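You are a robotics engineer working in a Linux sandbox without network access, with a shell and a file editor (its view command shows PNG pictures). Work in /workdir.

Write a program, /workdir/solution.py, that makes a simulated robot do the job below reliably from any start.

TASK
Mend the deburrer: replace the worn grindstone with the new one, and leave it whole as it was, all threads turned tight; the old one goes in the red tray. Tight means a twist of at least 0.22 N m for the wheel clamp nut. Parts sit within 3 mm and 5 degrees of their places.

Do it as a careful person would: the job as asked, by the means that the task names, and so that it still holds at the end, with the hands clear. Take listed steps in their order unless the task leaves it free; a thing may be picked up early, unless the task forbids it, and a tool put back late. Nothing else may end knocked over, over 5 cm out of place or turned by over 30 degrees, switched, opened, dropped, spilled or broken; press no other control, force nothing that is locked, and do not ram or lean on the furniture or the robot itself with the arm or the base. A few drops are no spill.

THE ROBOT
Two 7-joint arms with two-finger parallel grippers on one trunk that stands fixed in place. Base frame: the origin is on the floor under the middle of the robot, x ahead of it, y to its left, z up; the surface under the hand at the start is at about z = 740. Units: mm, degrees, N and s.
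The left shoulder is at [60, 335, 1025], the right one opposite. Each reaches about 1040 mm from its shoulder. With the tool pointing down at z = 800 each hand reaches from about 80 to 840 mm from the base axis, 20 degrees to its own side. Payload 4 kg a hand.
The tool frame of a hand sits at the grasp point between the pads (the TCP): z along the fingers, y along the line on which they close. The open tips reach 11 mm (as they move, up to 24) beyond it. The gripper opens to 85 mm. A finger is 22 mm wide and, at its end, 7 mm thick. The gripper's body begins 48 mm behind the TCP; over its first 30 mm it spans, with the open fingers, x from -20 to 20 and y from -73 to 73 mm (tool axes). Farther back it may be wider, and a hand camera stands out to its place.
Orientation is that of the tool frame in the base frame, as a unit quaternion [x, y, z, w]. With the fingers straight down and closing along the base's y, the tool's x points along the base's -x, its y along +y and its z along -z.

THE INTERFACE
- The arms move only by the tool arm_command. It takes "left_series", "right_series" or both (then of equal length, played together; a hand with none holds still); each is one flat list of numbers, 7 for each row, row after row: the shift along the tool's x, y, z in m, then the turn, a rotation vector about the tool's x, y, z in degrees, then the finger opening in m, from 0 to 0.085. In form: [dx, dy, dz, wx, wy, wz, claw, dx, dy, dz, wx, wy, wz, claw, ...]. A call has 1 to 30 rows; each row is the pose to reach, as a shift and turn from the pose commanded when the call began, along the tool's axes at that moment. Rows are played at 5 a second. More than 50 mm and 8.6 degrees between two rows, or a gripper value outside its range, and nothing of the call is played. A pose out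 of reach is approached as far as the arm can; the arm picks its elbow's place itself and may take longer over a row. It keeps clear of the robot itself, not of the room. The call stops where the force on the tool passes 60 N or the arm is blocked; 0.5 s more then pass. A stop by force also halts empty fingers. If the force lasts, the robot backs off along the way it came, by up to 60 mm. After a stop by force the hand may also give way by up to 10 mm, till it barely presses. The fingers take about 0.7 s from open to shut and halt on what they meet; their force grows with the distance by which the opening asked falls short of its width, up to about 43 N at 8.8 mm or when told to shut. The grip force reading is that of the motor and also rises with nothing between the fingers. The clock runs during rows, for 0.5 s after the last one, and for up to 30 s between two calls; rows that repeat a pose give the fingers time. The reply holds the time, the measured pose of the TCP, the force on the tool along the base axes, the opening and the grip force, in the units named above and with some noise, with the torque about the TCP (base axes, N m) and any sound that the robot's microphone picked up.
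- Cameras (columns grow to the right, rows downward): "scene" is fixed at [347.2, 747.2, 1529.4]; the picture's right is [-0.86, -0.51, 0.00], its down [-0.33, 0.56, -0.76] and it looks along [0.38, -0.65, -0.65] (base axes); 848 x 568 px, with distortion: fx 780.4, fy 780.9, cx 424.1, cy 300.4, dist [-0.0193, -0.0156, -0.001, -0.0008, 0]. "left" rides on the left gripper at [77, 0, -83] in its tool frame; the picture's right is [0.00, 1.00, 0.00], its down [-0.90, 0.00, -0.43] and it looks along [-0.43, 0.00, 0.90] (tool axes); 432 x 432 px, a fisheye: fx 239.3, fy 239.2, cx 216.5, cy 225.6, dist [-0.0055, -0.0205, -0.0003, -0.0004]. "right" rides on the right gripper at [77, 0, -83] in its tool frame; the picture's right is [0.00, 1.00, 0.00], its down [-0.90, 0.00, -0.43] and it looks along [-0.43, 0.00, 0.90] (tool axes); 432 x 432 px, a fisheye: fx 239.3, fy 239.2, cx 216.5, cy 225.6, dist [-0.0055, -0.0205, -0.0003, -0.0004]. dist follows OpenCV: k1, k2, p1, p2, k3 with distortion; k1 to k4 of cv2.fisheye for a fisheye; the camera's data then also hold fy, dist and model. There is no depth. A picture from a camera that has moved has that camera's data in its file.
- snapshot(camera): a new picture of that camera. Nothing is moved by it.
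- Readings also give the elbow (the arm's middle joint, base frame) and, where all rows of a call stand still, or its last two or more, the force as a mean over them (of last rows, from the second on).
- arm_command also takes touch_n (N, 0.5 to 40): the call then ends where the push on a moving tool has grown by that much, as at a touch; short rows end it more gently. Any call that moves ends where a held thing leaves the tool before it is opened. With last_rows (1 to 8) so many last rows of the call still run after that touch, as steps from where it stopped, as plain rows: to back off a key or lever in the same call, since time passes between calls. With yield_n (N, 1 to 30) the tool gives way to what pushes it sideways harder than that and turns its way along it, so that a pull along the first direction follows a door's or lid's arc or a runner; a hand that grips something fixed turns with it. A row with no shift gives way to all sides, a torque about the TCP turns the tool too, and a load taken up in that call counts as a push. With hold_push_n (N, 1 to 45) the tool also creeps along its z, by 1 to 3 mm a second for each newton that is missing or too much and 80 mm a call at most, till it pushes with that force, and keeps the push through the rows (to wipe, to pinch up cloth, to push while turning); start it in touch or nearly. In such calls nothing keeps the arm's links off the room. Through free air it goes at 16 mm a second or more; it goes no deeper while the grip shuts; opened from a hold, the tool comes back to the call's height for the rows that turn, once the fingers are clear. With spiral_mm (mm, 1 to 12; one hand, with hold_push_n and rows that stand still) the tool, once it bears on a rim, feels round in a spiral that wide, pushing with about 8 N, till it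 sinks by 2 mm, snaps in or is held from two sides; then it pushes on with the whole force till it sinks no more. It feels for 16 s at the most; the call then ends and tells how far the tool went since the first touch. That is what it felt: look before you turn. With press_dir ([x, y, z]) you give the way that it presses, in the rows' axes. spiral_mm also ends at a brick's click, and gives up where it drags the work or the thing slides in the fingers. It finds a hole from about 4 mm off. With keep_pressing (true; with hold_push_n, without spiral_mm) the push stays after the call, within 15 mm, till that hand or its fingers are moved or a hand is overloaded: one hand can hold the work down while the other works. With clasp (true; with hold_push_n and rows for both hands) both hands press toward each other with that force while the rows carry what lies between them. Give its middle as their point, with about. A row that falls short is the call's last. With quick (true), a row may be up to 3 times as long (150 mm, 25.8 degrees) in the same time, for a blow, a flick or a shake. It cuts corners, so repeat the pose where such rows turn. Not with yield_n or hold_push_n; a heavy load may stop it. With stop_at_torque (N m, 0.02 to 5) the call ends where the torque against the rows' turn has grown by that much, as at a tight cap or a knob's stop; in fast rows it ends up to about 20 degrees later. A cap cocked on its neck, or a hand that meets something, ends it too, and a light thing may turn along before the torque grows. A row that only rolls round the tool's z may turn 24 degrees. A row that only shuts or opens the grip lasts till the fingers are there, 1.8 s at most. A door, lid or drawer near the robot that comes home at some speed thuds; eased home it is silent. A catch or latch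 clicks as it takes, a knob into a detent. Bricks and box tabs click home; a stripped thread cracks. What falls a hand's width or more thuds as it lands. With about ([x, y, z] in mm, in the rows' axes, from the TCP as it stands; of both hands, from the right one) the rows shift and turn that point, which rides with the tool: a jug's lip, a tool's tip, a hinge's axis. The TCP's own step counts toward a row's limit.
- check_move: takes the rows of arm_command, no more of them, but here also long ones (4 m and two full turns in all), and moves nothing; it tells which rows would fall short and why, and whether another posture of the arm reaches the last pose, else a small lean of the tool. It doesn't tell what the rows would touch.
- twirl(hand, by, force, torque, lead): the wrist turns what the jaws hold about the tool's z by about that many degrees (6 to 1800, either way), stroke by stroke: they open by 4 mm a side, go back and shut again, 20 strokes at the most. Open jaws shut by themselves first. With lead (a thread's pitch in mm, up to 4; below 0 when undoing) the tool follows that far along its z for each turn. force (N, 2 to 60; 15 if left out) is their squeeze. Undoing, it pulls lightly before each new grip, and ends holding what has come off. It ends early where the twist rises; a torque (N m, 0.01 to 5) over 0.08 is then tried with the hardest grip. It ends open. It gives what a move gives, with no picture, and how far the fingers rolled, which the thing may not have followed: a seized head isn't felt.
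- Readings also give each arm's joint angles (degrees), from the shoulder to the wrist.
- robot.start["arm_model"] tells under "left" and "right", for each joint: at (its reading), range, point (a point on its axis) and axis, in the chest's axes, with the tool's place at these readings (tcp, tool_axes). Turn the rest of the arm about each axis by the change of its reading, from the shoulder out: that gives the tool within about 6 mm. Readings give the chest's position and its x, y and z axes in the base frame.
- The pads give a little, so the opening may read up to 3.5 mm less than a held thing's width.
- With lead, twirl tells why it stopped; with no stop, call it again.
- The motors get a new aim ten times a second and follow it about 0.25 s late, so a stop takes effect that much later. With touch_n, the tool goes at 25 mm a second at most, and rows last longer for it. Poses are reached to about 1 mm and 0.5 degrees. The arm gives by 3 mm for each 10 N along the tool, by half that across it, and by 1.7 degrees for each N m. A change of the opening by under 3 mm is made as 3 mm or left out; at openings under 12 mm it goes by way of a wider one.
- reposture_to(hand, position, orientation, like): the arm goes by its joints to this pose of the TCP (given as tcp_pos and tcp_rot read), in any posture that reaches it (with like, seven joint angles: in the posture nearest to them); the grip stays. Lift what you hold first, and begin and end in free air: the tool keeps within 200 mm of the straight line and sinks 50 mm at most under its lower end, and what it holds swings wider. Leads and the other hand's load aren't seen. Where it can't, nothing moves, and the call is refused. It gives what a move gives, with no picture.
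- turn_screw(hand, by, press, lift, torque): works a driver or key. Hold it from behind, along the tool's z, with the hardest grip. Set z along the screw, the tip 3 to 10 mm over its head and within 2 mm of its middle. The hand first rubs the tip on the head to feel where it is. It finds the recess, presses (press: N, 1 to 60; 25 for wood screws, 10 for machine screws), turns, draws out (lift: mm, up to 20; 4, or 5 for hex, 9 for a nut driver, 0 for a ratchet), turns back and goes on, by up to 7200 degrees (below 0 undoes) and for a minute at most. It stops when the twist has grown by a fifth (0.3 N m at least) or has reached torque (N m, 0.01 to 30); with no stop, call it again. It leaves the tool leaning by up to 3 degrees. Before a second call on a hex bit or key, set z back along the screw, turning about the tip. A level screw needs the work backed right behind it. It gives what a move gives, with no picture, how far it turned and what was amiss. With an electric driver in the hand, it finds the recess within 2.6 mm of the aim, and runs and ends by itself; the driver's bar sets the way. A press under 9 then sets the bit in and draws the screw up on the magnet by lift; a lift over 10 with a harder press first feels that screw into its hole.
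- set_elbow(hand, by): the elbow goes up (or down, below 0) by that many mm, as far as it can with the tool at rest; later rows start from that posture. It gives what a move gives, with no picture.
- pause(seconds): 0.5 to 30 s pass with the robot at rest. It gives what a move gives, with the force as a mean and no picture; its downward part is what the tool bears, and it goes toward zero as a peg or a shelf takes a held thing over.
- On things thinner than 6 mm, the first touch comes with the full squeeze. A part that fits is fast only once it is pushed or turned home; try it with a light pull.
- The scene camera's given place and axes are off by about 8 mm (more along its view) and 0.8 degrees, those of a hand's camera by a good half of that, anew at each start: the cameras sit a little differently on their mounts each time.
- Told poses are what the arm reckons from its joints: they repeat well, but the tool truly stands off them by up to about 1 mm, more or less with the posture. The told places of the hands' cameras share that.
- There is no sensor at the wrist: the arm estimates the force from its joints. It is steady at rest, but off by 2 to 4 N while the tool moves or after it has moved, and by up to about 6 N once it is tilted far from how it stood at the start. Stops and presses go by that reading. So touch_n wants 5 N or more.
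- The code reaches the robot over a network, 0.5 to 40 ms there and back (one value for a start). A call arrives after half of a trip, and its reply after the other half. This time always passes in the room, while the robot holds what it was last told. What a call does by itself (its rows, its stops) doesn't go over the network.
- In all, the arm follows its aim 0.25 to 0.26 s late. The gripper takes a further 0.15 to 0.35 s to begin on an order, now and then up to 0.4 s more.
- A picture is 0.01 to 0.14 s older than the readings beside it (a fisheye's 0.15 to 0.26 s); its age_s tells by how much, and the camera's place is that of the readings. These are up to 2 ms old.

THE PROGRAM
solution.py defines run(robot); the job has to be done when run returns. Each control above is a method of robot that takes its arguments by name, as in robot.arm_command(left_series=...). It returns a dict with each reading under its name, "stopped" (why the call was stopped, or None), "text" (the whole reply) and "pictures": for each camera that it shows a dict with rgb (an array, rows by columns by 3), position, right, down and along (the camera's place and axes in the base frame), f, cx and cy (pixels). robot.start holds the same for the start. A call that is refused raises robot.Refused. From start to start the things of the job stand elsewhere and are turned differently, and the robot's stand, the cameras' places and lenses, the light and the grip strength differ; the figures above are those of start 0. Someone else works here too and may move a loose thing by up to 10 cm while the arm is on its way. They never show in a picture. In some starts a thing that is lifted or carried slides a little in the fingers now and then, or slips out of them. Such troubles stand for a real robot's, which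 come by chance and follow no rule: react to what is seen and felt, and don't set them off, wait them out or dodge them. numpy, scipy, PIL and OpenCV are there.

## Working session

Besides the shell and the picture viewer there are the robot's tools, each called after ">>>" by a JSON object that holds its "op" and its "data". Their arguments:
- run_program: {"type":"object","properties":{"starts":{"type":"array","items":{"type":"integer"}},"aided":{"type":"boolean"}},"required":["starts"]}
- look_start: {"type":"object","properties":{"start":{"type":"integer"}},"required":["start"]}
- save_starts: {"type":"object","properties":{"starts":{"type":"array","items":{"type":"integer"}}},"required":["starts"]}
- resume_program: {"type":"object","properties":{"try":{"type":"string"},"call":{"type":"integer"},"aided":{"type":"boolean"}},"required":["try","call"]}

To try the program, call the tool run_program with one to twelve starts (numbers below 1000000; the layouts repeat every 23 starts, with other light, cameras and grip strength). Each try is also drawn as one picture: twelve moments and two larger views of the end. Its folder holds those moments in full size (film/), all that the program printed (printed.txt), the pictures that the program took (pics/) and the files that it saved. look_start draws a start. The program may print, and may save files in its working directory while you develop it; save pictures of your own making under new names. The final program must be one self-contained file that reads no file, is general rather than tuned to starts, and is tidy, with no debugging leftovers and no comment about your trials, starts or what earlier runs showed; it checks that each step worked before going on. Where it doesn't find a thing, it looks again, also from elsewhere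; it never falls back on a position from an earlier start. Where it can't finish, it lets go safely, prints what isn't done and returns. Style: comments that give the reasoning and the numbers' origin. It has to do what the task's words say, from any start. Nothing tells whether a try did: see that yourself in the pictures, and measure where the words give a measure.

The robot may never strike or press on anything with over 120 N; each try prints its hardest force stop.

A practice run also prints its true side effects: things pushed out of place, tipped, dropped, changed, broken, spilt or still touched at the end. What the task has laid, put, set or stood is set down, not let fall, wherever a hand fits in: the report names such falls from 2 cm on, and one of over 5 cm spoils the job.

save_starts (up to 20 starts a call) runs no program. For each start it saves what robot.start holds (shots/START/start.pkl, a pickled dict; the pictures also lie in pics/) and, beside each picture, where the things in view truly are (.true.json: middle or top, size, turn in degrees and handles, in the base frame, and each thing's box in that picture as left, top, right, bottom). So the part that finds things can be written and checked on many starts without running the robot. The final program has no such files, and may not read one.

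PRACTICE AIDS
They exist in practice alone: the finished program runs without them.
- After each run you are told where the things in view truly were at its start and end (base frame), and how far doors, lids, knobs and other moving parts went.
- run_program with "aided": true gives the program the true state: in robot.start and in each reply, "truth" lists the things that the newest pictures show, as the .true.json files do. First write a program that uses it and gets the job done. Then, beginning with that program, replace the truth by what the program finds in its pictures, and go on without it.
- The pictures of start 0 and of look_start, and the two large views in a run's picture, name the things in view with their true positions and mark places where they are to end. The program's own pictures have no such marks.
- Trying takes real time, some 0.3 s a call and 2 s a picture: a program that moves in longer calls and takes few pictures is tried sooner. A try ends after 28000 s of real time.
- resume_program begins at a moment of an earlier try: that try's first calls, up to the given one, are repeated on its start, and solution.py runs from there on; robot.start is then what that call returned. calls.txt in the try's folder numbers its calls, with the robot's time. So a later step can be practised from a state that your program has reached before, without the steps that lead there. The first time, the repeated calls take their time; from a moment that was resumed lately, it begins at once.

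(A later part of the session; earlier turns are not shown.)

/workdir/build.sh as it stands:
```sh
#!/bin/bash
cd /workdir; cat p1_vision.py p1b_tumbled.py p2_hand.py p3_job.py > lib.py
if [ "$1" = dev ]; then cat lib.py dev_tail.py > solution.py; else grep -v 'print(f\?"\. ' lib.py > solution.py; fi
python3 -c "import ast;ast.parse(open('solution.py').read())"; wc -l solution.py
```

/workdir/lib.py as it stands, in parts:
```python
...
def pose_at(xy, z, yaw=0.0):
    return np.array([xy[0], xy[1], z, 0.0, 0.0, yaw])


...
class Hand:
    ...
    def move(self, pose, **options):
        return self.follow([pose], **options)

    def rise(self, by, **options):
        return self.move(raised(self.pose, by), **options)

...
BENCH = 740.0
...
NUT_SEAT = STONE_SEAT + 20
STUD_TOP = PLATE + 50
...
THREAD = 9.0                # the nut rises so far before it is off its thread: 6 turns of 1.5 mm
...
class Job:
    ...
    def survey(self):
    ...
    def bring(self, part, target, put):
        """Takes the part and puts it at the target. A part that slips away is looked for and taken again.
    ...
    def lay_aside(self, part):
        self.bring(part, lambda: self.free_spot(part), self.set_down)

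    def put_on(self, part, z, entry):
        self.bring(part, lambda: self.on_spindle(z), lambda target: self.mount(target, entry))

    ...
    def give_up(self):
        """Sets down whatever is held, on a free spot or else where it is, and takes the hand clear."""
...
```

>>> {"op": "run_program", "data": {"starts": [239,240,242,243], "aided": true}}

```text
start 239: the program ran to its end; ended at 1265 s after 670 calls; force stops 0; side effects: none; picture: runs/039_start239/film.png
truly, at the start (base frame, mm): grindstone middle [751.0, 137.0, 750.0], turned 33.0 degrees; wheel hood middle [655.0, -40.0, 853.0], turned -90.0 degrees; wheel clamp nut middle [655.0, -40.0, 854.0], turned -90.0 degrees; worn grindstone middle [655.0, -40.0, 834.0], turned -90.0 degrees; red tray top [650.0, -280.0, 744.0], turned -90.0 degrees; red tray middle [650.0, -280.0, 755.0], turned -90.0 degrees
truly, at the end (base frame, mm): grindstone middle [655.0, -41.0, 834.0], turned 50.0 degrees; wheel hood middle [656.0, -41.0, 853.0], turned -90.0 degrees; wheel clamp nut middle [655.0, -40.0, 854.0], turned 71.0 degrees; worn grindstone middle [650.0, -288.0, 754.0], turned -48.0 degrees; red tray top [650.0, -287.0, 744.0], turned -90.0 degrees; red tray middle [650.0, -287.0, 755.0], turned -90.0 degrees
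65 dropping hood 4 17
65 The hood slipped; looking for it.
211 dropping nut 0 18
211 The nut slipped; looking for it.
256 dropping worn stone 5 22
256 The worn stone slipped; looking for it.
328 dropping new stone 0 18
328 The new stone slipped; looking for it.
388 dropping nut 7 18
388 The nut slipped; looking for it.
568 dropping hood 9 18
568 The hood slipped; looking for it.
670 The deburrer has its new stone and is whole again; the worn stone lies in the tray.

start 240: the program ran to its end; ended at 1071 s after 596 calls; force stops 0; side effects: none; picture: runs/039_start240/film.png
truly, at the start (base frame, mm): grindstone middle [596.0, 270.0, 750.0], turned -12.0 degrees; wheel hood middle [655.0, 10.0, 853.0], turned -90.0 degrees; wheel clamp nut middle [655.0, 10.0, 854.0], turned -90.0 degrees; worn grindstone middle [655.0, 10.0, 834.0], turned -90.0 degrees; red tray top [650.0, -230.0, 744.0], turned -90.0 degrees; red tray middle [650.0, -230.0, 755.0], turned -90.0 degrees
truly, at the end (base frame, mm): grindstone middle [655.0, 10.0, 834.0], turned 23.0 degrees; wheel hood middle [655.0, 9.0, 853.0], turned -90.0 degrees; worn grindstone middle [651.0, -232.0, 754.0], turned -75.0 degrees; red tray top [650.0, -230.0, 744.0], turned -90.0 degrees; red tray middle [650.0, -230.0, 755.0], turned -90.0 degrees
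64 dropping hood 3 18
64 The hood slipped; looking for it.
213 dropping nut 7 18
213 The nut slipped; looking for it.
271 dropping worn stone 0 22
271 The worn stone slipped; looking for it.
319 dropping new stone 2 21
319 The new stone slipped; looking for it.
379 dropping nut 8 18
379 The nut slipped; looking for it.
521 dropping hood 8 18
521 The hood slipped; looking for it.
596 The deburrer has its new stone and is whole again; the worn stone lies in the tray.

start 242: the program ran to its end; ended at 1194 s after 649 calls; force stops 0; side effects: none; picture: runs/039_start242/film.png
truly, at the start (base frame, mm): grindstone middle [675.0, 102.0, 750.0], turned 32.0 degrees; wheel hood middle [555.0, -90.0, 853.0], turned -90.0 degrees; wheel clamp nut middle [555.0, -90.0, 854.0], turned -90.0 degrees; worn grindstone middle [555.0, -90.0, 834.0], turned -90.0 degrees; red tray top [550.0, -330.0, 744.0], turned -90.0 degrees; red tray middle [550.0, -330.0, 755.0], turned -90.0 degrees
truly, at the end (base frame, mm): grindstone middle [555.0, -90.0, 834.0], turned 130.0 degrees; wheel hood middle [556.0, -90.0, 853.0], turned -90.0 degrees; wheel clamp nut middle [555.0, -90.0, 854.0], turned 151.0 degrees; worn grindstone middle [550.0, -331.0, 754.0], turned 135.0 degrees; red tray top [550.0, -330.0, 744.0], turned -90.0 degrees; red tray middle [550.0, -330.0, 755.0], turned -90.0 degrees
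64 dropping hood 14 18
64 The hood slipped; looking for it.
204 dropping nut 7 19
204 The nut slipped; looking for it.
292 dropping worn stone 7 22
292 The worn stone slipped; looking for it.
359 dropping new stone 11 20
359 The new stone slipped; looking for it.
421 dropping nut 5 19
421 The nut slipped; looking for it.
564 dropping hood 10 18
564 The hood slipped; looking for it.
649 The deburrer has its new stone and is whole again; the worn stone lies in the tray.

start 243: the program ran to its end; ended at 1262 s after 685 calls; force stops 0; side effects: none; picture: runs/039_start243/film.png
truly, at the start (base frame, mm): grindstone middle [572.0, 60.0, 750.0], turned 154.0 degrees; wheel hood middle [605.0, -90.0, 853.0], turned -90.0 degrees; wheel clamp nut middle [605.0, -90.0, 854.0], turned -90.0 degrees; worn grindstone middle [605.0, -90.0, 834.0], turned -90.0 degrees; red tray top [600.0, -330.0, 744.0], turned -90.0 degrees; red tray middle [600.0, -330.0, 755.0], turned -90.0 degrees; deburrer leaflet middle [765.0, 264.0, 873.0], turned -78.0 degrees
truly, at the end (base frame, mm): grindstone middle [605.0, -90.0, 834.0], turned 166.0 degrees; wheel hood middle [605.0, -90.0, 853.0], turned -90.0 degrees; wheel clamp nut middle [605.0, -90.0, 854.0], turned 177.0 degrees; worn grindstone middle [601.0, -333.0, 754.0], turned 135.0 degrees; red tray top [600.0, -333.0, 744.0], turned -90.0 degrees; red tray middle [600.0, -333.0, 755.0], turned -90.0 degrees; deburrer leaflet middle [765.0, 264.0, 873.0], turned -78.0 degrees
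65 dropping hood 4 17
65 The hood slipped; looking for it.
93 The hood slipped; looking for it.
221 dropping nut 10 18
221 The nut slipped; looking for it.
277 dropping worn stone 7 22
277 The worn stone slipped; looking for it.
340 dropping new stone 6 14
340 The new stone slipped; looking for it.
437 dropping nut 8 18
437 The nut slipped; looking for it.
609 dropping hood 5 18
609 The hood slipped; looking for it.
685 The deburrer has its new stone and is whole again; the worn stone lies in the tray.
```

```bash
cd /workdir; grep -h "stand up\|got \[\|leant" runs/039_*/log.txt | cut -c1-160; cat > pusher.py <<'E'


# dev: pushes the parked nut against the machine's front, then has it put back on
def run(robot):
    job = Job(robot)
    job.survey(); job.lay_aside(job.hood)
    m = job.machine.pose
    spot = pose_at(m[:2] + [-125, 25 * np.sign(m[1] - job.hood.pose[1])], BENCH, m[5])
    job.bring(job.nut, lambda: spot, job.set_down)
    hand, n = job.hand, job.nut.pose
    hand.asked = 14
    hand.move(pose_at(n[:2] + [-38, 0], 830, 0), rest=5)
    hand.move(pose_at(n[:2] + [-38, 0], 767, 0), step=8)
    hand.move(pose_at([m[0] - 115, n[1]], 767, 0), step=3, touch_n=8)
    hand.move(pose_at([m[0] - 125, n[1]], 767, 0), step=5)
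    hand.rise(130)
    print("pushed")
    try:
        job.put_on(job.nut, NUT_SEAT + THREAD, STUD_TOP)
        print("nut is back on")
    except Stuck as e:
        print(e); job.give_up()
E
cat lib.py pusher.py dev_tail.py > solution.py
```

```text
>> . stand up hood left [ 482. -285.  785.  -62.   -1.   91.] [ 464. -126.  833.   -8.  -29.  -15.]
>> . got [-0.2  0.2 -0.4 -0.1  0.1 -0.1] 23.9
>> . stand up nut left [552. -80. 765.  -0. -60. 180.] [ 468. -116.  768.  -58.  -15.  105.]
>> . got [ 0.   0.5  0.  -0.1  0.3  0.1] 29.1
>> . stand up hood left [396. 223. 791.   8.  10. 139.] [ 474. -116.  831.  -58.   16.   75.]
>> . got [-0.4  0.7  0.2  0.  -0.1 -0.3] 23.7
>> . stand up hood left [685. 364. 784.  36. -21.  59.] [495. 137. 833. -35.  35.  45.]
>> . got [ 0.4 -0.4 -0.2  0.2  0.   0.1] 23.5
>> . stand up hood left [466.  88. 797. -18.  -9. -18.] [496. 138. 831. -42.  42.  45.]
>> . got [-1.   0.3  0.4 -0.1 -0.2  0.3] 24.0
>> . stand up hood left [261.  17. 795.  -0.   5.   3.] [397.  35. 831. -30.  52.  30.]
>> . got [-0.1  0.5  0.1 -0.3 -0.1  0.2] 24.0
>> . stand up nut left [546.  27. 772. -16.  -6.  95.] [530. 125. 772.  -0.   0.  15.]
>> . got [-0.6 -0.5 -0.2  0.2  0.2  0.1] 29.5
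>> . stand up hood left [399. 215. 791.  26. -13.  64.] [397.  35. 831. -30.  52.  30.]
>> . got [-0.2 -0.4 -0.1 -0.3 -0.1  0.1] 23.6
>> . stand up hood left [ 402. -262.  789.  -20.  -23.  -40.] [ 415. -140.  831.  -30.   52.   30.]
>> . got [-0.1  0.3 -0.3 -0.3  0.4  0. ] 23.5
>> . stand up new stone left [575. -49. 849.  15. -23.  -6.] [551.  79. 769.  -5.   9.  30.]
>> . got [-0.1  0.2 -0.7  0.1  0.3 -0.1] 54.3
>> . stand up nut right [ 452. -183.  769.   -6.    0.  -93.] [ 415. -168.  768.  -52.  -30. -240.]
>> . got [-0.2  1.1  0.3  0.   0.1  0.1] 29.2
>> . stand up hood left [369. -14. 796.   0.  -5.   3.] [ 415. -140.  831.  -30.   52.   30.]
>> . got [0.2 0.  0.3 0.2 0.3 0.3] 24.0
```

>>> {"op": "run_program", "data": {"starts": [239,243,242,3], "aided": true}}

```text
start 239: the program ran to its end; ended at 337 s after 194 calls; force stops 0; side effects: none; picture: runs/040_start239/film.png
truly, at the start (base frame, mm): grindstone middle [751.0, 137.0, 750.0], turned 33.0 degrees; wheel hood middle [655.0, -40.0, 853.0], turned -90.0 degrees; wheel clamp nut middle [655.0, -40.0, 854.0], turned -90.0 degrees; worn grindstone middle [655.0, -40.0, 834.0], turned -90.0 degrees; red tray top [650.0, -280.0, 744.0], turned -90.0 degrees; red tray middle [650.0, -280.0, 755.0], turned -90.0 degrees
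truly, at the end (base frame, mm): grindstone middle [751.0, 137.0, 750.0], turned 33.0 degrees; wheel hood middle [472.0, -128.0, 783.0], turned -91.0 degrees; wheel clamp nut middle [655.0, -40.0, 863.0], turned 180.0 degrees; worn grindstone middle [655.0, -40.0, 834.0], turned -90.0 degrees; red tray top [650.0, -280.0, 744.0], turned -90.0 degrees; red tray middle [650.0, -280.0, 755.0], turned -90.0 degrees; deburrer leaflet middle [958.0, 202.0, 873.0], turned -85.0 degrees
164 pushed
194 nut is back on

start 243: the program ran to its end; ended at 337 s after 194 calls; force stops 0; side effects: none; picture: runs/040_start243/film.png
truly, at the start (base frame, mm): grindstone middle [572.0, 60.0, 750.0], turned 154.0 degrees; wheel hood middle [605.0, -90.0, 853.0], turned -90.0 degrees; wheel clamp nut middle [605.0, -90.0, 854.0], turned -90.0 degrees; worn grindstone middle [605.0, -90.0, 834.0], turned -90.0 degrees; red tray top [600.0, -330.0, 744.0], turned -90.0 degrees; red tray middle [600.0, -330.0, 755.0], turned -90.0 degrees; deburrer leaflet middle [765.0, 264.0, 873.0], turned -78.0 degrees
truly, at the end (base frame, mm): grindstone middle [572.0, 60.0, 750.0], turned 154.0 degrees; wheel hood middle [406.0, -145.0, 783.0], turned -90.0 degrees; wheel clamp nut middle [605.0, -90.0, 863.0], turned 179.0 degrees; worn grindstone middle [605.0, -90.0, 834.0], turned -90.0 degrees; red tray top [600.0, -330.0, 744.0], turned -90.0 degrees; red tray middle [600.0, -330.0, 755.0], turned -90.0 degrees; deburrer leaflet middle [765.0, 264.0, 873.0], turned -78.0 degrees
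163 pushed
194 nut is back on

start 242: the program ran to its end; ended at 336 s after 193 calls; force stops 0; side effects: none; picture: runs/040_start242/film.png
truly, at the start (base frame, mm): grindstone middle [675.0, 102.0, 750.0], turned 32.0 degrees; wheel hood middle [555.0, -90.0, 853.0], turned -90.0 degrees; wheel clamp nut middle [555.0, -90.0, 854.0], turned -90.0 degrees; worn grindstone middle [555.0, -90.0, 834.0], turned -90.0 degrees; red tray top [550.0, -330.0, 744.0], turned -90.0 degrees; red tray middle [550.0, -330.0, 755.0], turned -90.0 degrees
truly, at the end (base frame, mm): grindstone middle [675.0, 102.0, 750.0], turned 32.0 degrees; wheel hood middle [387.0, 30.0, 783.0], turned -90.0 degrees; wheel clamp nut middle [555.0, -90.0, 863.0], turned 177.0 degrees; worn grindstone middle [555.0, -90.0, 834.0], turned -90.0 degrees; red tray top [550.0, -330.0, 744.0], turned -90.0 degrees; red tray middle [550.0, -330.0, 755.0], turned -90.0 degrees; deburrer leaflet middle [883.0, 158.0, 873.0], turned -96.0 degrees
166 pushed
193 nut is back on

start 3: the program ran to its end; ended at 343 s after 195 calls; force stops 0; side effects: none; picture: runs/040_start3/film.png
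truly, at the start (base frame, mm): grindstone middle [561.0, 334.0, 750.0], turned -130.0 degrees; wheel hood middle [655.0, 60.0, 853.0], turned -90.0 degrees; wheel clamp nut middle [655.0, 60.0, 854.0], turned -90.0 degrees; worn grindstone middle [655.0, 60.0, 834.0], turned -90.0 degrees; red tray top [650.0, -180.0, 744.0], turned -90.0 degrees; red tray middle [650.0, -180.0, 755.0], turned -90.0 degrees
truly, at the end (base frame, mm): grindstone middle [561.0, 334.0, 750.0], turned -130.0 degrees; wheel hood middle [488.0, 181.0, 783.0], turned -90.0 degrees; wheel clamp nut middle [655.0, 60.0, 863.0], turned -73.0 degrees; worn grindstone middle [655.0, 60.0, 834.0], turned -90.0 degrees; red tray top [650.0, -180.0, 744.0], turned -90.0 degrees; red tray middle [650.0, -180.0, 755.0], turned -90.0 degrees; deburrer leaflet middle [869.0, 197.0, 873.0], turned -74.0 degrees
162 pushed
195 nut is back on
```

```bash
cd /workdir; for r in 239 243 242 3; do echo == $r; awk '/>> pushed/{f=1} f' runs/040_start$r/log.txt | grep -v snap | sed -n 1,14p | sed -E 's/\| .*(wheel clamp [^ ]* [^ ]* [^ ]*).*/| \1/; s/ e\[[^]]*\] j7=[-0-9.]*//' | cut -c1-170; done
```

```text
== 239
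>> pushed
165 306.1 arm_c r [558.4, -47.4, 989.8] [0.1, 0.0, 5.2] F[-0.3, 0.1, 0.2] w85.3   | wheel clamp [556, -15, 750]y-180t0
>> . tracked nut [26.1  0.2  0.   0.   0.   0. ]
168 309.9 arm_c r [556.5, -15.6, 814.3] [-0.0, 0.2, 0.1] F[-1.1, -0.7, 0.4] w85.3   | wheel clamp [556, -15, 750]y-180t0
>> . again nut [0.4 0.3 0.  0.  0.  0. ]
171 312.3 arm_c r [557.0, -14.8, 804.0] [-0.3, -0.2, 0.1] F[-0.4, -0.2, 1.7] w52.5   | wheel clamp [556, -15, 750]y-180t0
172 314.6 arm_c r [557.1, -14.3, 769.4] [0.1, 0.1, 0.1] F[0.6, -1.4, 0.9] w52.5 {'touch_n': 15}  | wheel clamp [556, -15, 750]y-180t0
>> . again nut [0.2 0.3 0.  0.  0.  0. ]
175 317.6 arm_c r [556.8, -14.3, 769.2] [0.1, 0.1, 0.1] F[0.6, -1.2, 1.1] w29.9   | wheel clamp [556, -15, 750]y-180t0
>> . in hand nut 0.87 [0.1 0.3 0.  0.  0.  0. ]
178 321.0 arm_c r [556.4, -14.8, 807.2] [0.1, 0.1, 0.1] F[-0.9, -1.8, -0.2] w29.9 {'touch_n': 25}  | wheel clamp [556, -15, 788]y-180t0
>> . in hand nut 0.87 [-0.   0.1  0.   0.   0.   0. ]
181 325.0 arm_c r [654.8, -39.8, 903.7] [0.1, 0.1, 0.1] F[-1.0, 0.0, -0.7] w29.9   | wheel clamp [655, -40, 884]y-180t0
>> . in hand nut 0.93 [-0.2 -0.1  0.   0.   0.   0. ]
== 243
>> pushed
164 304.8 arm_c r [506.9, -95.0, 989.3] [-0.1, -0.3, 3.0] F[0.0, 1.5, -0.8] w85.3   | wheel clamp [510, -65, 750]y-180t0
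>> . tracked nut [29.8 -0.2  0.   0.   0.   0. ]
167 308.7 arm_c r [506.3, -64.9, 814.2] [0.0, -9.8, 0.1] F[-0.9, 0.9, 0.9] w85.3   | wheel clamp [510, -65, 750]y-180t0
>> . again nut [0.2 0.3 0.  0.  0.  0. ]
170 311.2 arm_c r [507.5, -64.9, 803.7] [0.0, -9.8, 0.1] F[0.6, 0.7, 0.4] w52.4   | wheel clamp [510, -65, 750]y-180t0
171 313.3 arm_c r [508.2, -63.7, 768.7] [-0.1, -10.2, -0.3] F[-0.4, 2.3, 0.9] w52.4 {'touch_n': 15}  | wheel clamp [510, -65, 750]y-180t0
>> . again nut [ 0.2 -0.   0.   0.   0.   0. ]
174 315.2 arm_c r [507.4, -64.7, 768.9] [0.4, -9.9, 0.2] F[-0.1, 2.6, -0.3] w52.4   | wheel clamp [510, -65, 750]y-180t0
175 317.2 arm_c r [507.3, -64.8, 768.8] [0.2, -9.9, 0.2] F[0.1, 2.5, -0.4] w30.0   | wheel clamp [510, -65, 750]y-180t0
>> . in hand nut 0.96 [-0.1 -0.1  0.   0.   0.   0. ]
178 320.6 arm_c r [507.8, -64.7, 806.8] [0.4, -9.9, 0.2] F[-1.9, 0.9, -3.0] w30.0 {'touch_n': 25}  | wheel clamp [510, -65, 788]y-180t0
>> . in hand nut 0.94 [-0.1  0.1  0.   0.   0.   0. ]
181 324.7 arm_c r [601.1, -89.6, 903.0] [-0.0, -10.2, -0.2] F[-1.1, 1.3, -1.9] w30.0   | wheel clamp [604, -90, 884]y180t0
== 242
>> pushed
167 307.6 arm_c r [457.6, -121.9, 989.4] [-0.2, 0.2, 3.1] F[0.5, 0.0, -0.6] w85.2   | wheel clamp [456, -115, 750]y176t0
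>> . tracked nut [27.3 -0.2  0.   0.   0.   0. ]
170 311.3 arm_c r [456.4, -114.8, 813.5] [0.0, -0.3, 0.3] F[0.7, 0.0, 0.0] w85.2   | wheel clamp [456, -115, 750]y176t0
>> . again nut [-0.  1.  0.  0.  0.  0.]
173 313.7 arm_c r [456.5, -115.8, 804.4] [0.2, 0.3, -0.2] F[-0.5, 0.7, -1.7] w52.4   | wheel clamp [456, -115, 750]y176t0
174 316.0 arm_c r [456.8, -115.0, 768.5] [-0.1, -0.3, -0.2] F[0.5, -0.4, -0.1] w52.4 {'touch_n': 15}  | wheel clamp [456, -115, 750]y176t0
>> . again nut [-0.  -0.3  0.   0.   0.   0. ]
177 319.0 arm_c r [456.8, -115.1, 768.8] [-0.1, -0.3, -0.2] F[0.3, -0.4, 0.0] w30.0   | wheel clamp [456, -115, 750]y176t0
>> . in hand nut 0.87 [-0.2  0.6  0.   0.   0.   0. ]
180 322.5 arm_c r [456.6, -115.4, 807.0] [-0.1, -0.3, -0.2] F[0.3, -0.4, -2.4] w30.0 {'touch_n': 25}  | wheel clamp [455, -115, 788]y176t0
>> . in hand nut 0.79 [0.2 0.2 0.  0.  0.  0. ]
183 326.6 arm_c r [556.4, -89.5, 902.4] [0.0, -0.2, 0.3] F[0.0, -0.5, -1.1] w30.0   | wheel clamp [555, -89, 884]y177t0
>> . in hand nut 0.91 [-0.2 -0.2  0.   0.   0.   0. ]
== 3
>> pushed
163 308.9 arm_c l [556.2, 66.2, 989.5] [-0.3, -0.1, -3.6] F[-0.7, 1.4, -0.3] w85.3   | wheel clamp [557, 35, 750]y-71t0
>> . tracked nut [27.8 -0.   0.   0.   0.   0. ]
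166 313.0 arm_c l [556.6, 35.5, 813.3] [0.3, -0.0, -0.3] F[-1.1, 0.6, 0.2] w85.3   | wheel clamp [557, 35, 750]y-71t0
>> . again nut [0.4 0.2 0.  0.  0.  0. ]
169 315.5 arm_c l [557.9, 35.2, 803.6] [-0.0, 0.3, 0.2] F[-1.4, 0.5, 0.7] w52.6   | wheel clamp [557, 35, 750]y-71t0
170 317.6 arm_c l [557.3, 35.3, 769.5] [-0.3, -0.0, 0.2] F[-2.6, -0.1, 0.7] w52.6 {'touch_n': 15}  | wheel clamp [557, 35, 750]y-71t0
>> . again nut [ 0.3 -0.2  0.   0.   0.   0. ]
173 320.6 arm_c l [557.0, 35.0, 769.6] [-0.1, -0.2, 0.3] F[-1.1, 1.0, -0.2] w29.2   | wheel clamp [557, 35, 750]y-72t0
>> . in hand nut 0.82 [0.  0.1 0.  0.  0.  0. ]
176 324.1 arm_c l [557.4, 34.7, 807.8] [-0.1, -0.2, 0.3] F[-1.4, -0.7, -1.9] w29.2 {'touch_n': 25}  | wheel clamp [557, 35, 788]y-72t0
>> . in hand nut 0.73 [-0.  -0.1  0.   0.   0.   0. ]
179 328.3 arm_c l [654.2, 60.5, 903.7] [-0.1, -0.2, -0.3] F[-2.0, 0.1, 0.5] w29.2   | wheel clamp [654, 60, 884]y-72t0
>> . in hand nut 0.84 [-0.2  0.1  0.   0.   0.   0. ]
```

```bash
cd /workdir && sed -i 's/m\[0\] - 115/m[0] - 103/' pusher.py && cat lib.py pusher.py dev_tail.py > solution.py
```

```text
(no output)
```

>>> {"op": "run_program", "data": {"starts": [239,243,242,3], "aided": true}}

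```text
start 239: the program ran to its end; ended at 336 s after 191 calls; force stops 0; side effects: none; picture: runs/041_start239/film.png
truly, at the start (base frame, mm): grindstone middle [751.0, 137.0, 750.0], turned 33.0 degrees; wheel hood middle [655.0, -40.0, 853.0], turned -90.0 degrees; wheel clamp nut middle [655.0, -40.0, 854.0], turned -90.0 degrees; worn grindstone middle [655.0, -40.0, 834.0], turned -90.0 degrees; red tray top [650.0, -280.0, 744.0], turned -90.0 degrees; red tray middle [650.0, -280.0, 755.0], turned -90.0 degrees
truly, at the end (base frame, mm): grindstone middle [751.0, 137.0, 750.0], turned 33.0 degrees; wheel hood middle [471.0, -129.0, 783.0], turned -90.0 degrees; wheel clamp nut middle [655.0, -40.0, 863.0], turned 166.0 degrees; worn grindstone middle [655.0, -40.0, 834.0], turned -90.0 degrees; red tray top [650.0, -280.0, 744.0], turned -90.0 degrees; red tray middle [650.0, -280.0, 755.0], turned -90.0 degrees; deburrer leaflet middle [958.0, 202.0, 873.0], turned -85.0 degrees
164 pushed
191 nut is back on

start 243: the program ran to its end; ended at 337 s after 194 calls; force stops 0; side effects: none; picture: runs/041_start243/film.png
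truly, at the start (base frame, mm): grindstone middle [572.0, 60.0, 750.0], turned 154.0 degrees; wheel hood middle [605.0, -90.0, 853.0], turned -90.0 degrees; wheel clamp nut middle [605.0, -90.0, 854.0], turned -90.0 degrees; worn grindstone middle [605.0, -90.0, 834.0], turned -90.0 degrees; red tray top [600.0, -330.0, 744.0], turned -90.0 degrees; red tray middle [600.0, -330.0, 755.0], turned -90.0 degrees; deburrer leaflet middle [765.0, 264.0, 873.0], turned -78.0 degrees
truly, at the end (base frame, mm): grindstone middle [572.0, 60.0, 750.0], turned 154.0 degrees; wheel hood middle [405.0, -145.0, 783.0], turned -90.0 degrees; wheel clamp nut middle [605.0, -90.0, 863.0], turned 178.0 degrees; worn grindstone middle [605.0, -90.0, 834.0], turned -90.0 degrees; red tray top [600.0, -330.0, 744.0], turned -90.0 degrees; red tray middle [600.0, -330.0, 755.0], turned -90.0 degrees; deburrer leaflet middle [765.0, 264.0, 873.0], turned -78.0 degrees
166 pushed
194 nut is back on

start 242: the program ran to its end; ended at 335 s after 195 calls; force stops 0; side effects: none; picture: runs/041_start242/film.png
truly, at the start (base frame, mm): grindstone middle [675.0, 102.0, 750.0], turned 32.0 degrees; wheel hood middle [555.0, -90.0, 853.0], turned -90.0 degrees; wheel clamp nut middle [555.0, -90.0, 854.0], turned -90.0 degrees; worn grindstone middle [555.0, -90.0, 834.0], turned -90.0 degrees; red tray top [550.0, -330.0, 744.0], turned -90.0 degrees; red tray middle [550.0, -330.0, 755.0], turned -90.0 degrees
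truly, at the end (base frame, mm): grindstone middle [675.0, 102.0, 750.0], turned 32.0 degrees; wheel hood middle [386.0, 30.0, 783.0], turned -90.0 degrees; wheel clamp nut middle [555.0, -90.0, 863.0], turned 176.0 degrees; worn grindstone middle [555.0, -90.0, 834.0], turned -90.0 degrees; red tray top [550.0, -330.0, 744.0], turned -90.0 degrees; red tray middle [550.0, -330.0, 755.0], turned -90.0 degrees; deburrer leaflet middle [883.0, 158.0, 873.0], turned -96.0 degrees
164 pushed
195 nut is back on

start 3: the program ran to its end; ended at 552 s after 279 calls; force stops 0; side effects: none; picture: runs/041_start3/film.png
truly, at the start (base frame, mm): grindstone middle [561.0, 334.0, 750.0], turned -130.0 degrees; wheel hood middle [655.0, 60.0, 853.0], turned -90.0 degrees; wheel clamp nut middle [655.0, 60.0, 854.0], turned -90.0 degrees; worn grindstone middle [655.0, 60.0, 834.0], turned -90.0 degrees; red tray top [650.0, -180.0, 744.0], turned -90.0 degrees; red tray middle [650.0, -180.0, 755.0], turned -90.0 degrees
truly, at the end (base frame, mm): grindstone middle [561.0, 334.0, 750.0], turned -130.0 degrees; wheel hood middle [487.0, 179.0, 783.0], turned -89.0 degrees; wheel clamp nut middle [655.0, 60.0, 863.0], turned -62.0 degrees; worn grindstone middle [655.0, 60.0, 834.0], turned -90.0 degrees; red tray top [650.0, -180.0, 744.0], turned -90.0 degrees; red tray middle [650.0, -180.0, 755.0], turned -90.0 degrees; deburrer leaflet middle [869.0, 197.0, 873.0], turned -74.0 degrees
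167 pushed
279 nut is back on
```

```bash
cd /workdir; for r in 239 243 242 3; do echo == $r; awk '/>> pushed/{f=1} f' runs/041_start$r/log.txt | grep -v snap | sed -n 1,13p | sed -E 's/\| .*(wheel clamp [^ ]* [^ ]* [^ ]*).*/| \1/; s/ e\[[^]]*\] j7=[-0-9.]*//' | cut -c1-150; done
```

```text
== 239
>> pushed
165 308.0 arm_c r [557.6, -46.0, 990.6] [0.1, -0.1, 4.9] F[-1.8, 0.3, 0.5] w85.3   | wheel clamp [555, -14, 750]y166t0
>> . tracked nut [24.6  0.2  0.   0.   0.   0. ]
168 311.8 arm_c r [555.2, -14.2, 812.9] [-0.5, -0.0, 0.1] F[-0.2, -0.4, 2.0] w85.3   | wheel clamp [555, -14, 750]y166t0
>> . again nut [-0.2 -0.3  0.   0.   0.   0. ]
171 314.2 arm_c r [554.4, -13.7, 804.5] [0.3, -0.1, 0.1] F[-0.1, 0.0, 0.5] w52.5   | wheel clamp [555, -14, 750]y166t0
172 316.5 arm_c r [555.3, -14.1, 768.7] [-0.0, 0.3, 0.1] F[-0.9, -0.1, 1.4] w52.5 {'touch_n': 15}  | wheel clamp [555, -14, 750]y166t0
>> . again nut [0.2 0.2 0.  0.  0.  0. ]
175 319.4 arm_c r [555.3, -13.7, 768.8] [-0.2, 0.1, 0.1] F[-0.8, -0.9, 1.0] w29.1   | wheel clamp [555, -14, 750]y166t0
>> . in hand nut 0.87 [ 0. -0.  0.  0.  0.  0.]
178 322.8 arm_c r [555.1, -13.4, 806.2] [-0.2, 0.1, 0.1] F[-1.9, 0.4, -1.5] w29.1 {'touch_n': 25}  | wheel clamp [554, -14, 787]y166t0
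>> . in hand nut 0.82 [ 0.1 -0.1  0.   0.   0.   0. ]
181 326.8 arm_c r [655.2, -40.0, 902.5] [-0.2, 0.1, 0.1] F[-0.2, 0.2, 0.5] w29.1   | wheel clamp [655, -41, 884]y166t0
== 243
>> pushed
167 305.8 arm_c r [506.8, -95.2, 988.8] [-0.2, 0.1, 3.1] F[-0.2, 2.3, -1.9] w85.3   | wheel clamp [513, -64, 750]y178t0
>> . tracked nut [32.9  1.1  0.   0.   0.   0. ]
170 309.7 arm_c r [509.4, -63.2, 813.8] [0.1, -9.8, -0.1] F[0.3, 0.8, 1.1] w85.3   | wheel clamp [513, -64, 750]y178t0
>> . again nut [0.1 0.1 0.  0.  0.  0. ]
173 312.1 arm_c r [510.1, -63.6, 803.9] [-0.2, -10.1, -0.1] F[-0.2, 0.0, 0.2] w52.4   | wheel clamp [513, -64, 750]y178t0
174 314.4 arm_c r [510.8, -63.0, 768.7] [-0.0, -9.8, -0.2] F[-1.2, 1.4, -0.8] w52.4 {'touch_n': 15}  | wheel clamp [513, -64, 750]y178t0
>> . again nut [0.5 0.1 0.  0.  0.  0. ]
177 317.4 arm_c r [510.7, -62.7, 768.9] [-0.0, -9.8, -0.2] F[-1.0, 1.6, -0.5] w30.0   | wheel clamp [513, -63, 750]y178t0
>> . in hand nut 1.00 [-0.   0.5  0.   0.   0.   0. ]
180 320.8 arm_c r [510.9, -63.1, 806.9] [0.1, -9.8, -0.2] F[-2.4, 0.8, -3.7] w30.0 {'touch_n': 25}  | wheel clamp [513, -63, 788]y178t0
>> . in hand nut 0.94 [-0.1  0.1  0.   0.   0.   0. ]
183 324.8 arm_c r [602.1, -89.0, 903.7] [-0.1, -10.3, 0.1] F[-1.8, 0.8, -2.0] w30.0   | wheel clamp [604, -89, 884]y178t5
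== 242
>> pushed
165 302.5 arm_c r [456.8, -120.7, 989.1] [0.1, -0.1, 3.2] F[0.9, 0.0, 0.1] w85.2   | wheel clamp [464, -115, 750]y176t0
>> . tracked nut [35.4  0.1  0.   0.   0.   0. ]
168 306.4 arm_c r [461.7, -115.1, 814.4] [0.0, -9.8, 0.2] F[0.8, -0.9, 0.4] w85.2   | wheel clamp [464, -115, 750]y176t0
>> . again nut [0.5 0.4 0.  0.  0.  0. ]
171 308.8 arm_c r [463.4, -114.3, 803.2] [0.0, -9.9, 0.2] F[0.6, -0.8, -0.3] w52.4   | wheel clamp [464, -115, 750]y176t0
172 310.9 arm_c r [463.0, -115.0, 768.8] [-0.0, -9.8, -0.3] F[1.5, 0.3, 0.9] w52.4 {'touch_n': 15}  | wheel clamp [464, -115, 750]y176t0
>> . again nut [ 0.2 -0.1  0.   0.   0.   0. ]
175 313.9 arm_c r [462.6, -114.6, 768.8] [-0.0, -10.2, -0.3] F[-0.3, -0.4, 0.6] w30.0   | wheel clamp [464, -114, 750]y176t0
>> . in hand nut 0.92 [-0.1 -0.   0.   0.   0.   0. ]
178 317.3 arm_c r [463.0, -115.1, 807.2] [-0.0, -10.2, -0.3] F[-1.1, 1.5, -2.2] w30.0 {'touch_n': 25}  | wheel clamp [464, -115, 788]y176t0
>> . in hand nut 0.92 [-0.1  0.2  0.   0.   0.   0. ]
181 321.2 arm_c r [552.8, -89.8, 902.5] [-0.2, -10.3, 0.2] F[-1.1, 0.6, -0.9] w30.0   | wheel clamp [554, -89, 882]y176t8
== 3
>> pushed
168 317.2 arm_c l [557.2, 67.1, 989.2] [-0.5, -0.2, -3.4] F[-0.9, 1.6, -0.5] w85.3   | wheel clamp [567, 35, 750]y-77t0
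>> . tracked nut [37.5 -0.2  0.   0.   0.   0. ]
>> . stand up nut left [558.  33. 769.   0. -10.   0.] [452.   5. 772.  -3. -10. -15.]
171 329.0 arm_c l [548.0, 34.4, 823.0] [0.4, -9.9, -0.3] F[-0.9, 1.3, -1.6] w85.3   | wheel clamp [567, 35, 750]y-77t0
>> . still there 0.51
174 332.3 arm_c l [548.1, 33.1, 822.3] [-0.2, -9.9, 0.1] F[-1.4, 0.6, 0.7] w52.6   | wheel clamp [567, 35, 750]y-77t0
175 335.2 arm_c l [556.9, 33.1, 768.6] [0.1, -10.2, 0.2] F[-0.9, -0.8, 1.2] w52.6 {'touch_n': 10}  | wheel clamp [567, 35, 750]y-77t0
176 337.1 arm_c l [556.9, 33.2, 768.9] [0.2, -10.2, 0.2] F[-2.1, -3.0, 1.9] w29.2   | wheel clamp [567, 33, 750]y-76t0
>> . got [-0.7 -0.   0.1  0.2 -0.2  0.2] 29.2
177 339.9 arm_c l [543.8, 29.5, 814.3] [0.1, -10.2, 0.2] F[-2.2, -1.4, -2.6] w29.2 {'touch_n': 25}  | wheel clamp [554, 29, 795]y-76t0
178 343.0 arm_c l [451.8, 5.3, 816.5] [-2.4, -9.6, -15.1] F[-1.9, -1.7, 1.0] w29.2   | wheel clamp [462, 3, 797]y-92t0
179 346.6 arm_c l [452.5, 4.7, 769.0] [-2.4, -9.7, -15.0] F[-3.7, -0.5, 0.8] w29.2 {'touch_n': 8} ["stopped in row 14 (left hand): the force on the to
```

```bash
cd /workdir && awk '/>> pushed/{f=1} f' runs/041_start3/log.txt | grep -v snap | sed -n 13,90p | sed -E 's/\| .*(wheel clamp [^ ]* [^ ]* [^ ]*).*/| \1/; s/ e\[[^]]*\] j7=[-0-9.]*//; s/ F\[[^]]*\]//' | cut -c1-140
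```

```text
179 346.6 arm_c l [452.5, 4.7, 769.0] [-2.4, -9.7, -15.0] w29.2 {'touch_n': 8} ["stopped in row 14 (left hand): the force on the tool change
180 348.4 arm_c l [452.6, 4.6, 769.0] [-2.4, -9.7, -15.0] w52.6   | wheel clamp [462, 2, 750]y-91t0
181 349.9 arm_c l [452.2, 4.4, 814.6] [-2.4, -9.7, -15.0] w52.6   | wheel clamp [462, 2, 750]y-91t0
182 352.2 arm_c l [462.7, 4.2, 970.1] [-0.1, -0.2, -14.6] w85.3   | wheel clamp [462, 2, 750]y-91t0
185 357.0 arm_c l [462.5, 3.8, 969.7] [0.1, 0.2, 75.7] w85.3   | wheel clamp [462, 2, 750]y-91t0
188 361.6 arm_c l [462.6, 4.1, 970.2] [0.3, -0.0, 165.6] w85.3   | wheel clamp [462, 2, 750]y-91t0
>> . far nut 0.60 [461.   3. 750.] 1
191 374.5 arm_c l [461.1, 1.9, 829.1] [-0.4, 0.2, -14.6] w85.3   | wheel clamp [441, -9, 750]y-92t0
192 375.3 arm_c l [461.0, 2.4, 829.0] [-0.6, 0.1, -14.5] w85.3   | wheel clamp [408, -25, 750]y-92t0
195 380.3 arm_c l [461.1, 2.1, 830.0] [0.3, -0.2, 75.0] w85.3   | wheel clamp [408, -25, 750]y-92t0
198 385.5 arm_c l [461.2, 2.5, 829.1] [-0.1, 0.1, 165.4] w85.3   | wheel clamp [408, -25, 750]y-92t0
>> . near nut 0.09 [431. -21. 771.] 82
>> . far nut 0.25 [558. 305. 776.] 162
201 397.9 arm_c l [556.8, 306.0, 857.0] [0.2, -0.2, 21.7] w85.3   | wheel clamp [408, -25, 750]y-92t0
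204 402.6 arm_c l [557.6, 306.1, 854.8] [-0.1, 0.1, 111.9] w85.3   | wheel clamp [408, -25, 750]y-92t0
207 407.2 arm_c l [558.0, 305.0, 856.2] [0.0, -0.1, -158.3] w85.3   | wheel clamp [408, -25, 750]y-92t0
>> . near nut 0.16 [574. 330. 792.] 25
>> . far nut 0.24 [631.  50. 828.] 138
210 420.8 arm_c l [631.2, 49.1, 907.0] [-0.0, -0.1, -1.7] w85.3   | wheel clamp [408, -25, 750]y-92t0
211 421.8 arm_c l [631.2, 49.5, 907.4] [-0.0, -0.1, -1.5] w85.3   | wheel clamp [408, -25, 750]y-92t0
214 426.4 arm_c l [630.6, 49.7, 908.1] [-0.1, 0.2, 88.5] w85.3   | wheel clamp [408, -25, 750]y-92t0
217 431.2 arm_c l [630.6, 49.4, 907.6] [0.1, -0.0, 178.4] w85.3   | wheel clamp [408, -25, 750]y-92t0
>> . near nut 0.22 [649.  57. 858.] 34
>> . far nut 0.23 [548. 302. 756.] 140
220 444.0 arm_c l [548.6, 301.4, 835.2] [-0.2, -0.2, 21.3] w85.3   | wheel clamp [408, -25, 750]y-92t0
223 449.0 arm_c l [547.2, 302.1, 835.8] [-0.1, 0.2, 111.1] w85.3   | wheel clamp [408, -25, 750]y-92t0
226 454.2 arm_c l [548.6, 302.3, 835.6] [-0.0, 0.0, -159.0] w85.3   | wheel clamp [408, -25, 750]y-92t0
>> . near nut 0.14 [577. 327. 799.] 142
229 462.8 arm_c l [590.6, 52.4, 1028.8] [0.3, -0.0, -3.3] w85.3   | wheel clamp [408, -25, 750]y-92t0
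230 463.8 arm_c l [590.7, 52.4, 1029.0] [0.2, -0.1, -3.1] w85.3   | wheel clamp [408, -25, 750]y-92t0
233 467.2 arm_c l [461.4, -111.7, 1030.4] [-0.1, 0.1, -22.7] w85.3   | wheel clamp [408, -25, 750]y-92t0
236 471.4 arm_c l [639.9, 179.2, 1030.7] [0.1, 0.2, 9.8] w85.3   | wheel clamp [408, -25, 750]y-92t0
239 478.6 arm_c l [640.3, 179.4, 1029.5] [0.1, -0.1, -169.9] w85.3   | wheel clamp [408, -25, 750]y-92t0
242 482.8 arm_c l [460.9, -110.8, 1030.3] [-0.1, -0.3, 157.0] w85.3   | wheel clamp [408, -25, 750]y-92t0
>> . far nut 0.47 [407. -26. 751.] 6
245 498.4 arm_c l [406.9, -26.6, 830.9] [-0.1, 0.1, -21.2] w85.3   | wheel clamp [408, -25, 750]y-92t0
248 503.6 arm_c l [407.1, -25.4, 830.4] [-0.1, 0.3, 69.0] w85.3   | wheel clamp [408, -25, 750]y-92t0
251 508.7 arm_c l [406.8, -25.8, 831.0] [0.2, -0.2, 158.7] w85.3   | wheel clamp [408, -25, 750]y-92t0
>> . near nut 0.51 [407. -26. 751.] 4
254 517.6 arm_c l [408.0, -25.6, 814.1] [-0.1, -0.1, -30.0] w85.3   | wheel clamp [408, -25, 750]y-92t0
255 518.3 arm_c l [408.0, -25.6, 814.0] [-0.1, -0.1, -29.9] w85.3   | wheel clamp [408, -25, 750]y-92t0
>> . again nut [-0.1  0.1  0.   0.   0.   0. ]
258 520.8 arm_c l [408.2, -26.0, 804.1] [-0.1, -0.1, -29.9] w52.6   | wheel clamp [408, -25, 750]y-92t0
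259 523.1 arm_c l [408.4, -25.0, 768.3] [0.3, 0.3, -29.9] w52.6 {'touch_n': 15}  | wheel clamp [408, -25, 750]y-92t0
>> . again nut [ 0.7 -0.2  0.   0.   0.   0. ]
262 526.1 arm_c l [408.5, -25.1, 768.7] [0.3, 0.3, -29.9] w29.9   | wheel clamp [409, -25, 750]y-92t0
>> . in hand nut 0.90 [-0.1  0.3  0.   0.   0.   0. ]
265 529.6 arm_c l [407.7, -24.9, 806.6] [0.3, 0.3, -29.9] w29.9 {'touch_n': 25}  | wheel clamp [408, -25, 788]y-92t0
>> . in hand nut 0.92 [-0.1  0.   0.   0.   0.   0. ]
268 535.3 arm_c l [654.7, 59.8, 903.2] [0.1, 0.3, -0.2] w29.9   | wheel clamp [655, 60, 885]y-62t0
>> . in hand nut 0.77 [-0.1 -0.   0.   0.   0.   0. ]
>> . slid nut 0.94 [ 4.1 -0.2 -4.3  0.1 -2.   0. ]
>> . machine 0.98 [-0.38  0.06  0.    0.    0.   -0.13]
>> . miss [ 4.51 -0.55  4.3   0.07 -2.07  0.  ]
271 537.5 arm_c l [651.2, 59.6, 899.6] [0.1, 2.4, -0.1] w29.9 {'touch_n': 10}  | wheel clamp [651, 60, 881]y-62t2
>> . in hand nut 0.98 [0.1 0.1 0.  0.  0.  0. ]
>> . machine 0.96 [ 0.07 -0.22  0.    0.    0.   -0.01]
>> . miss [-0.07 -0.41  0.15 -0.04 -0.01  0.  ]
274 540.4 arm_c l [651.8, 59.3, 888.9] [0.1, 2.4, -0.1] w29.9 {'touch_n': 8} ["stopped in row 5 (left hand): the force on the tool changed b
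>> . mount nut 2.8
275 547.8 arm_c l [655.4, 59.7, 881.4] [0.3, 1.9, -0.1] w29.9 {'hold_push_n': 10, 'spiral_mm': 4} ['the left tool went since the first touch
>> . spiral nut -4.7
276 549.7 arm_c l [655.4, 59.6, 881.4] [0.3, 1.9, -0.1] w46.1   | wheel clamp [655, 60, 863]y-62t0
277 551.2 arm_c l [655.8, 59.6, 929.5] [0.3, 1.9, -0.1] w51.8   | wheel clamp [655, 60, 863]y-62t0
>> . machine 0.99 [ 0.02  0.37  0.    0.    0.   -0.01]
>> . on spindle nut 0.94 0.92 852.5 True
>> nut is back on
```

```bash
cd /workdir && ./build.sh dev
```

```text
1653 solution.py
```

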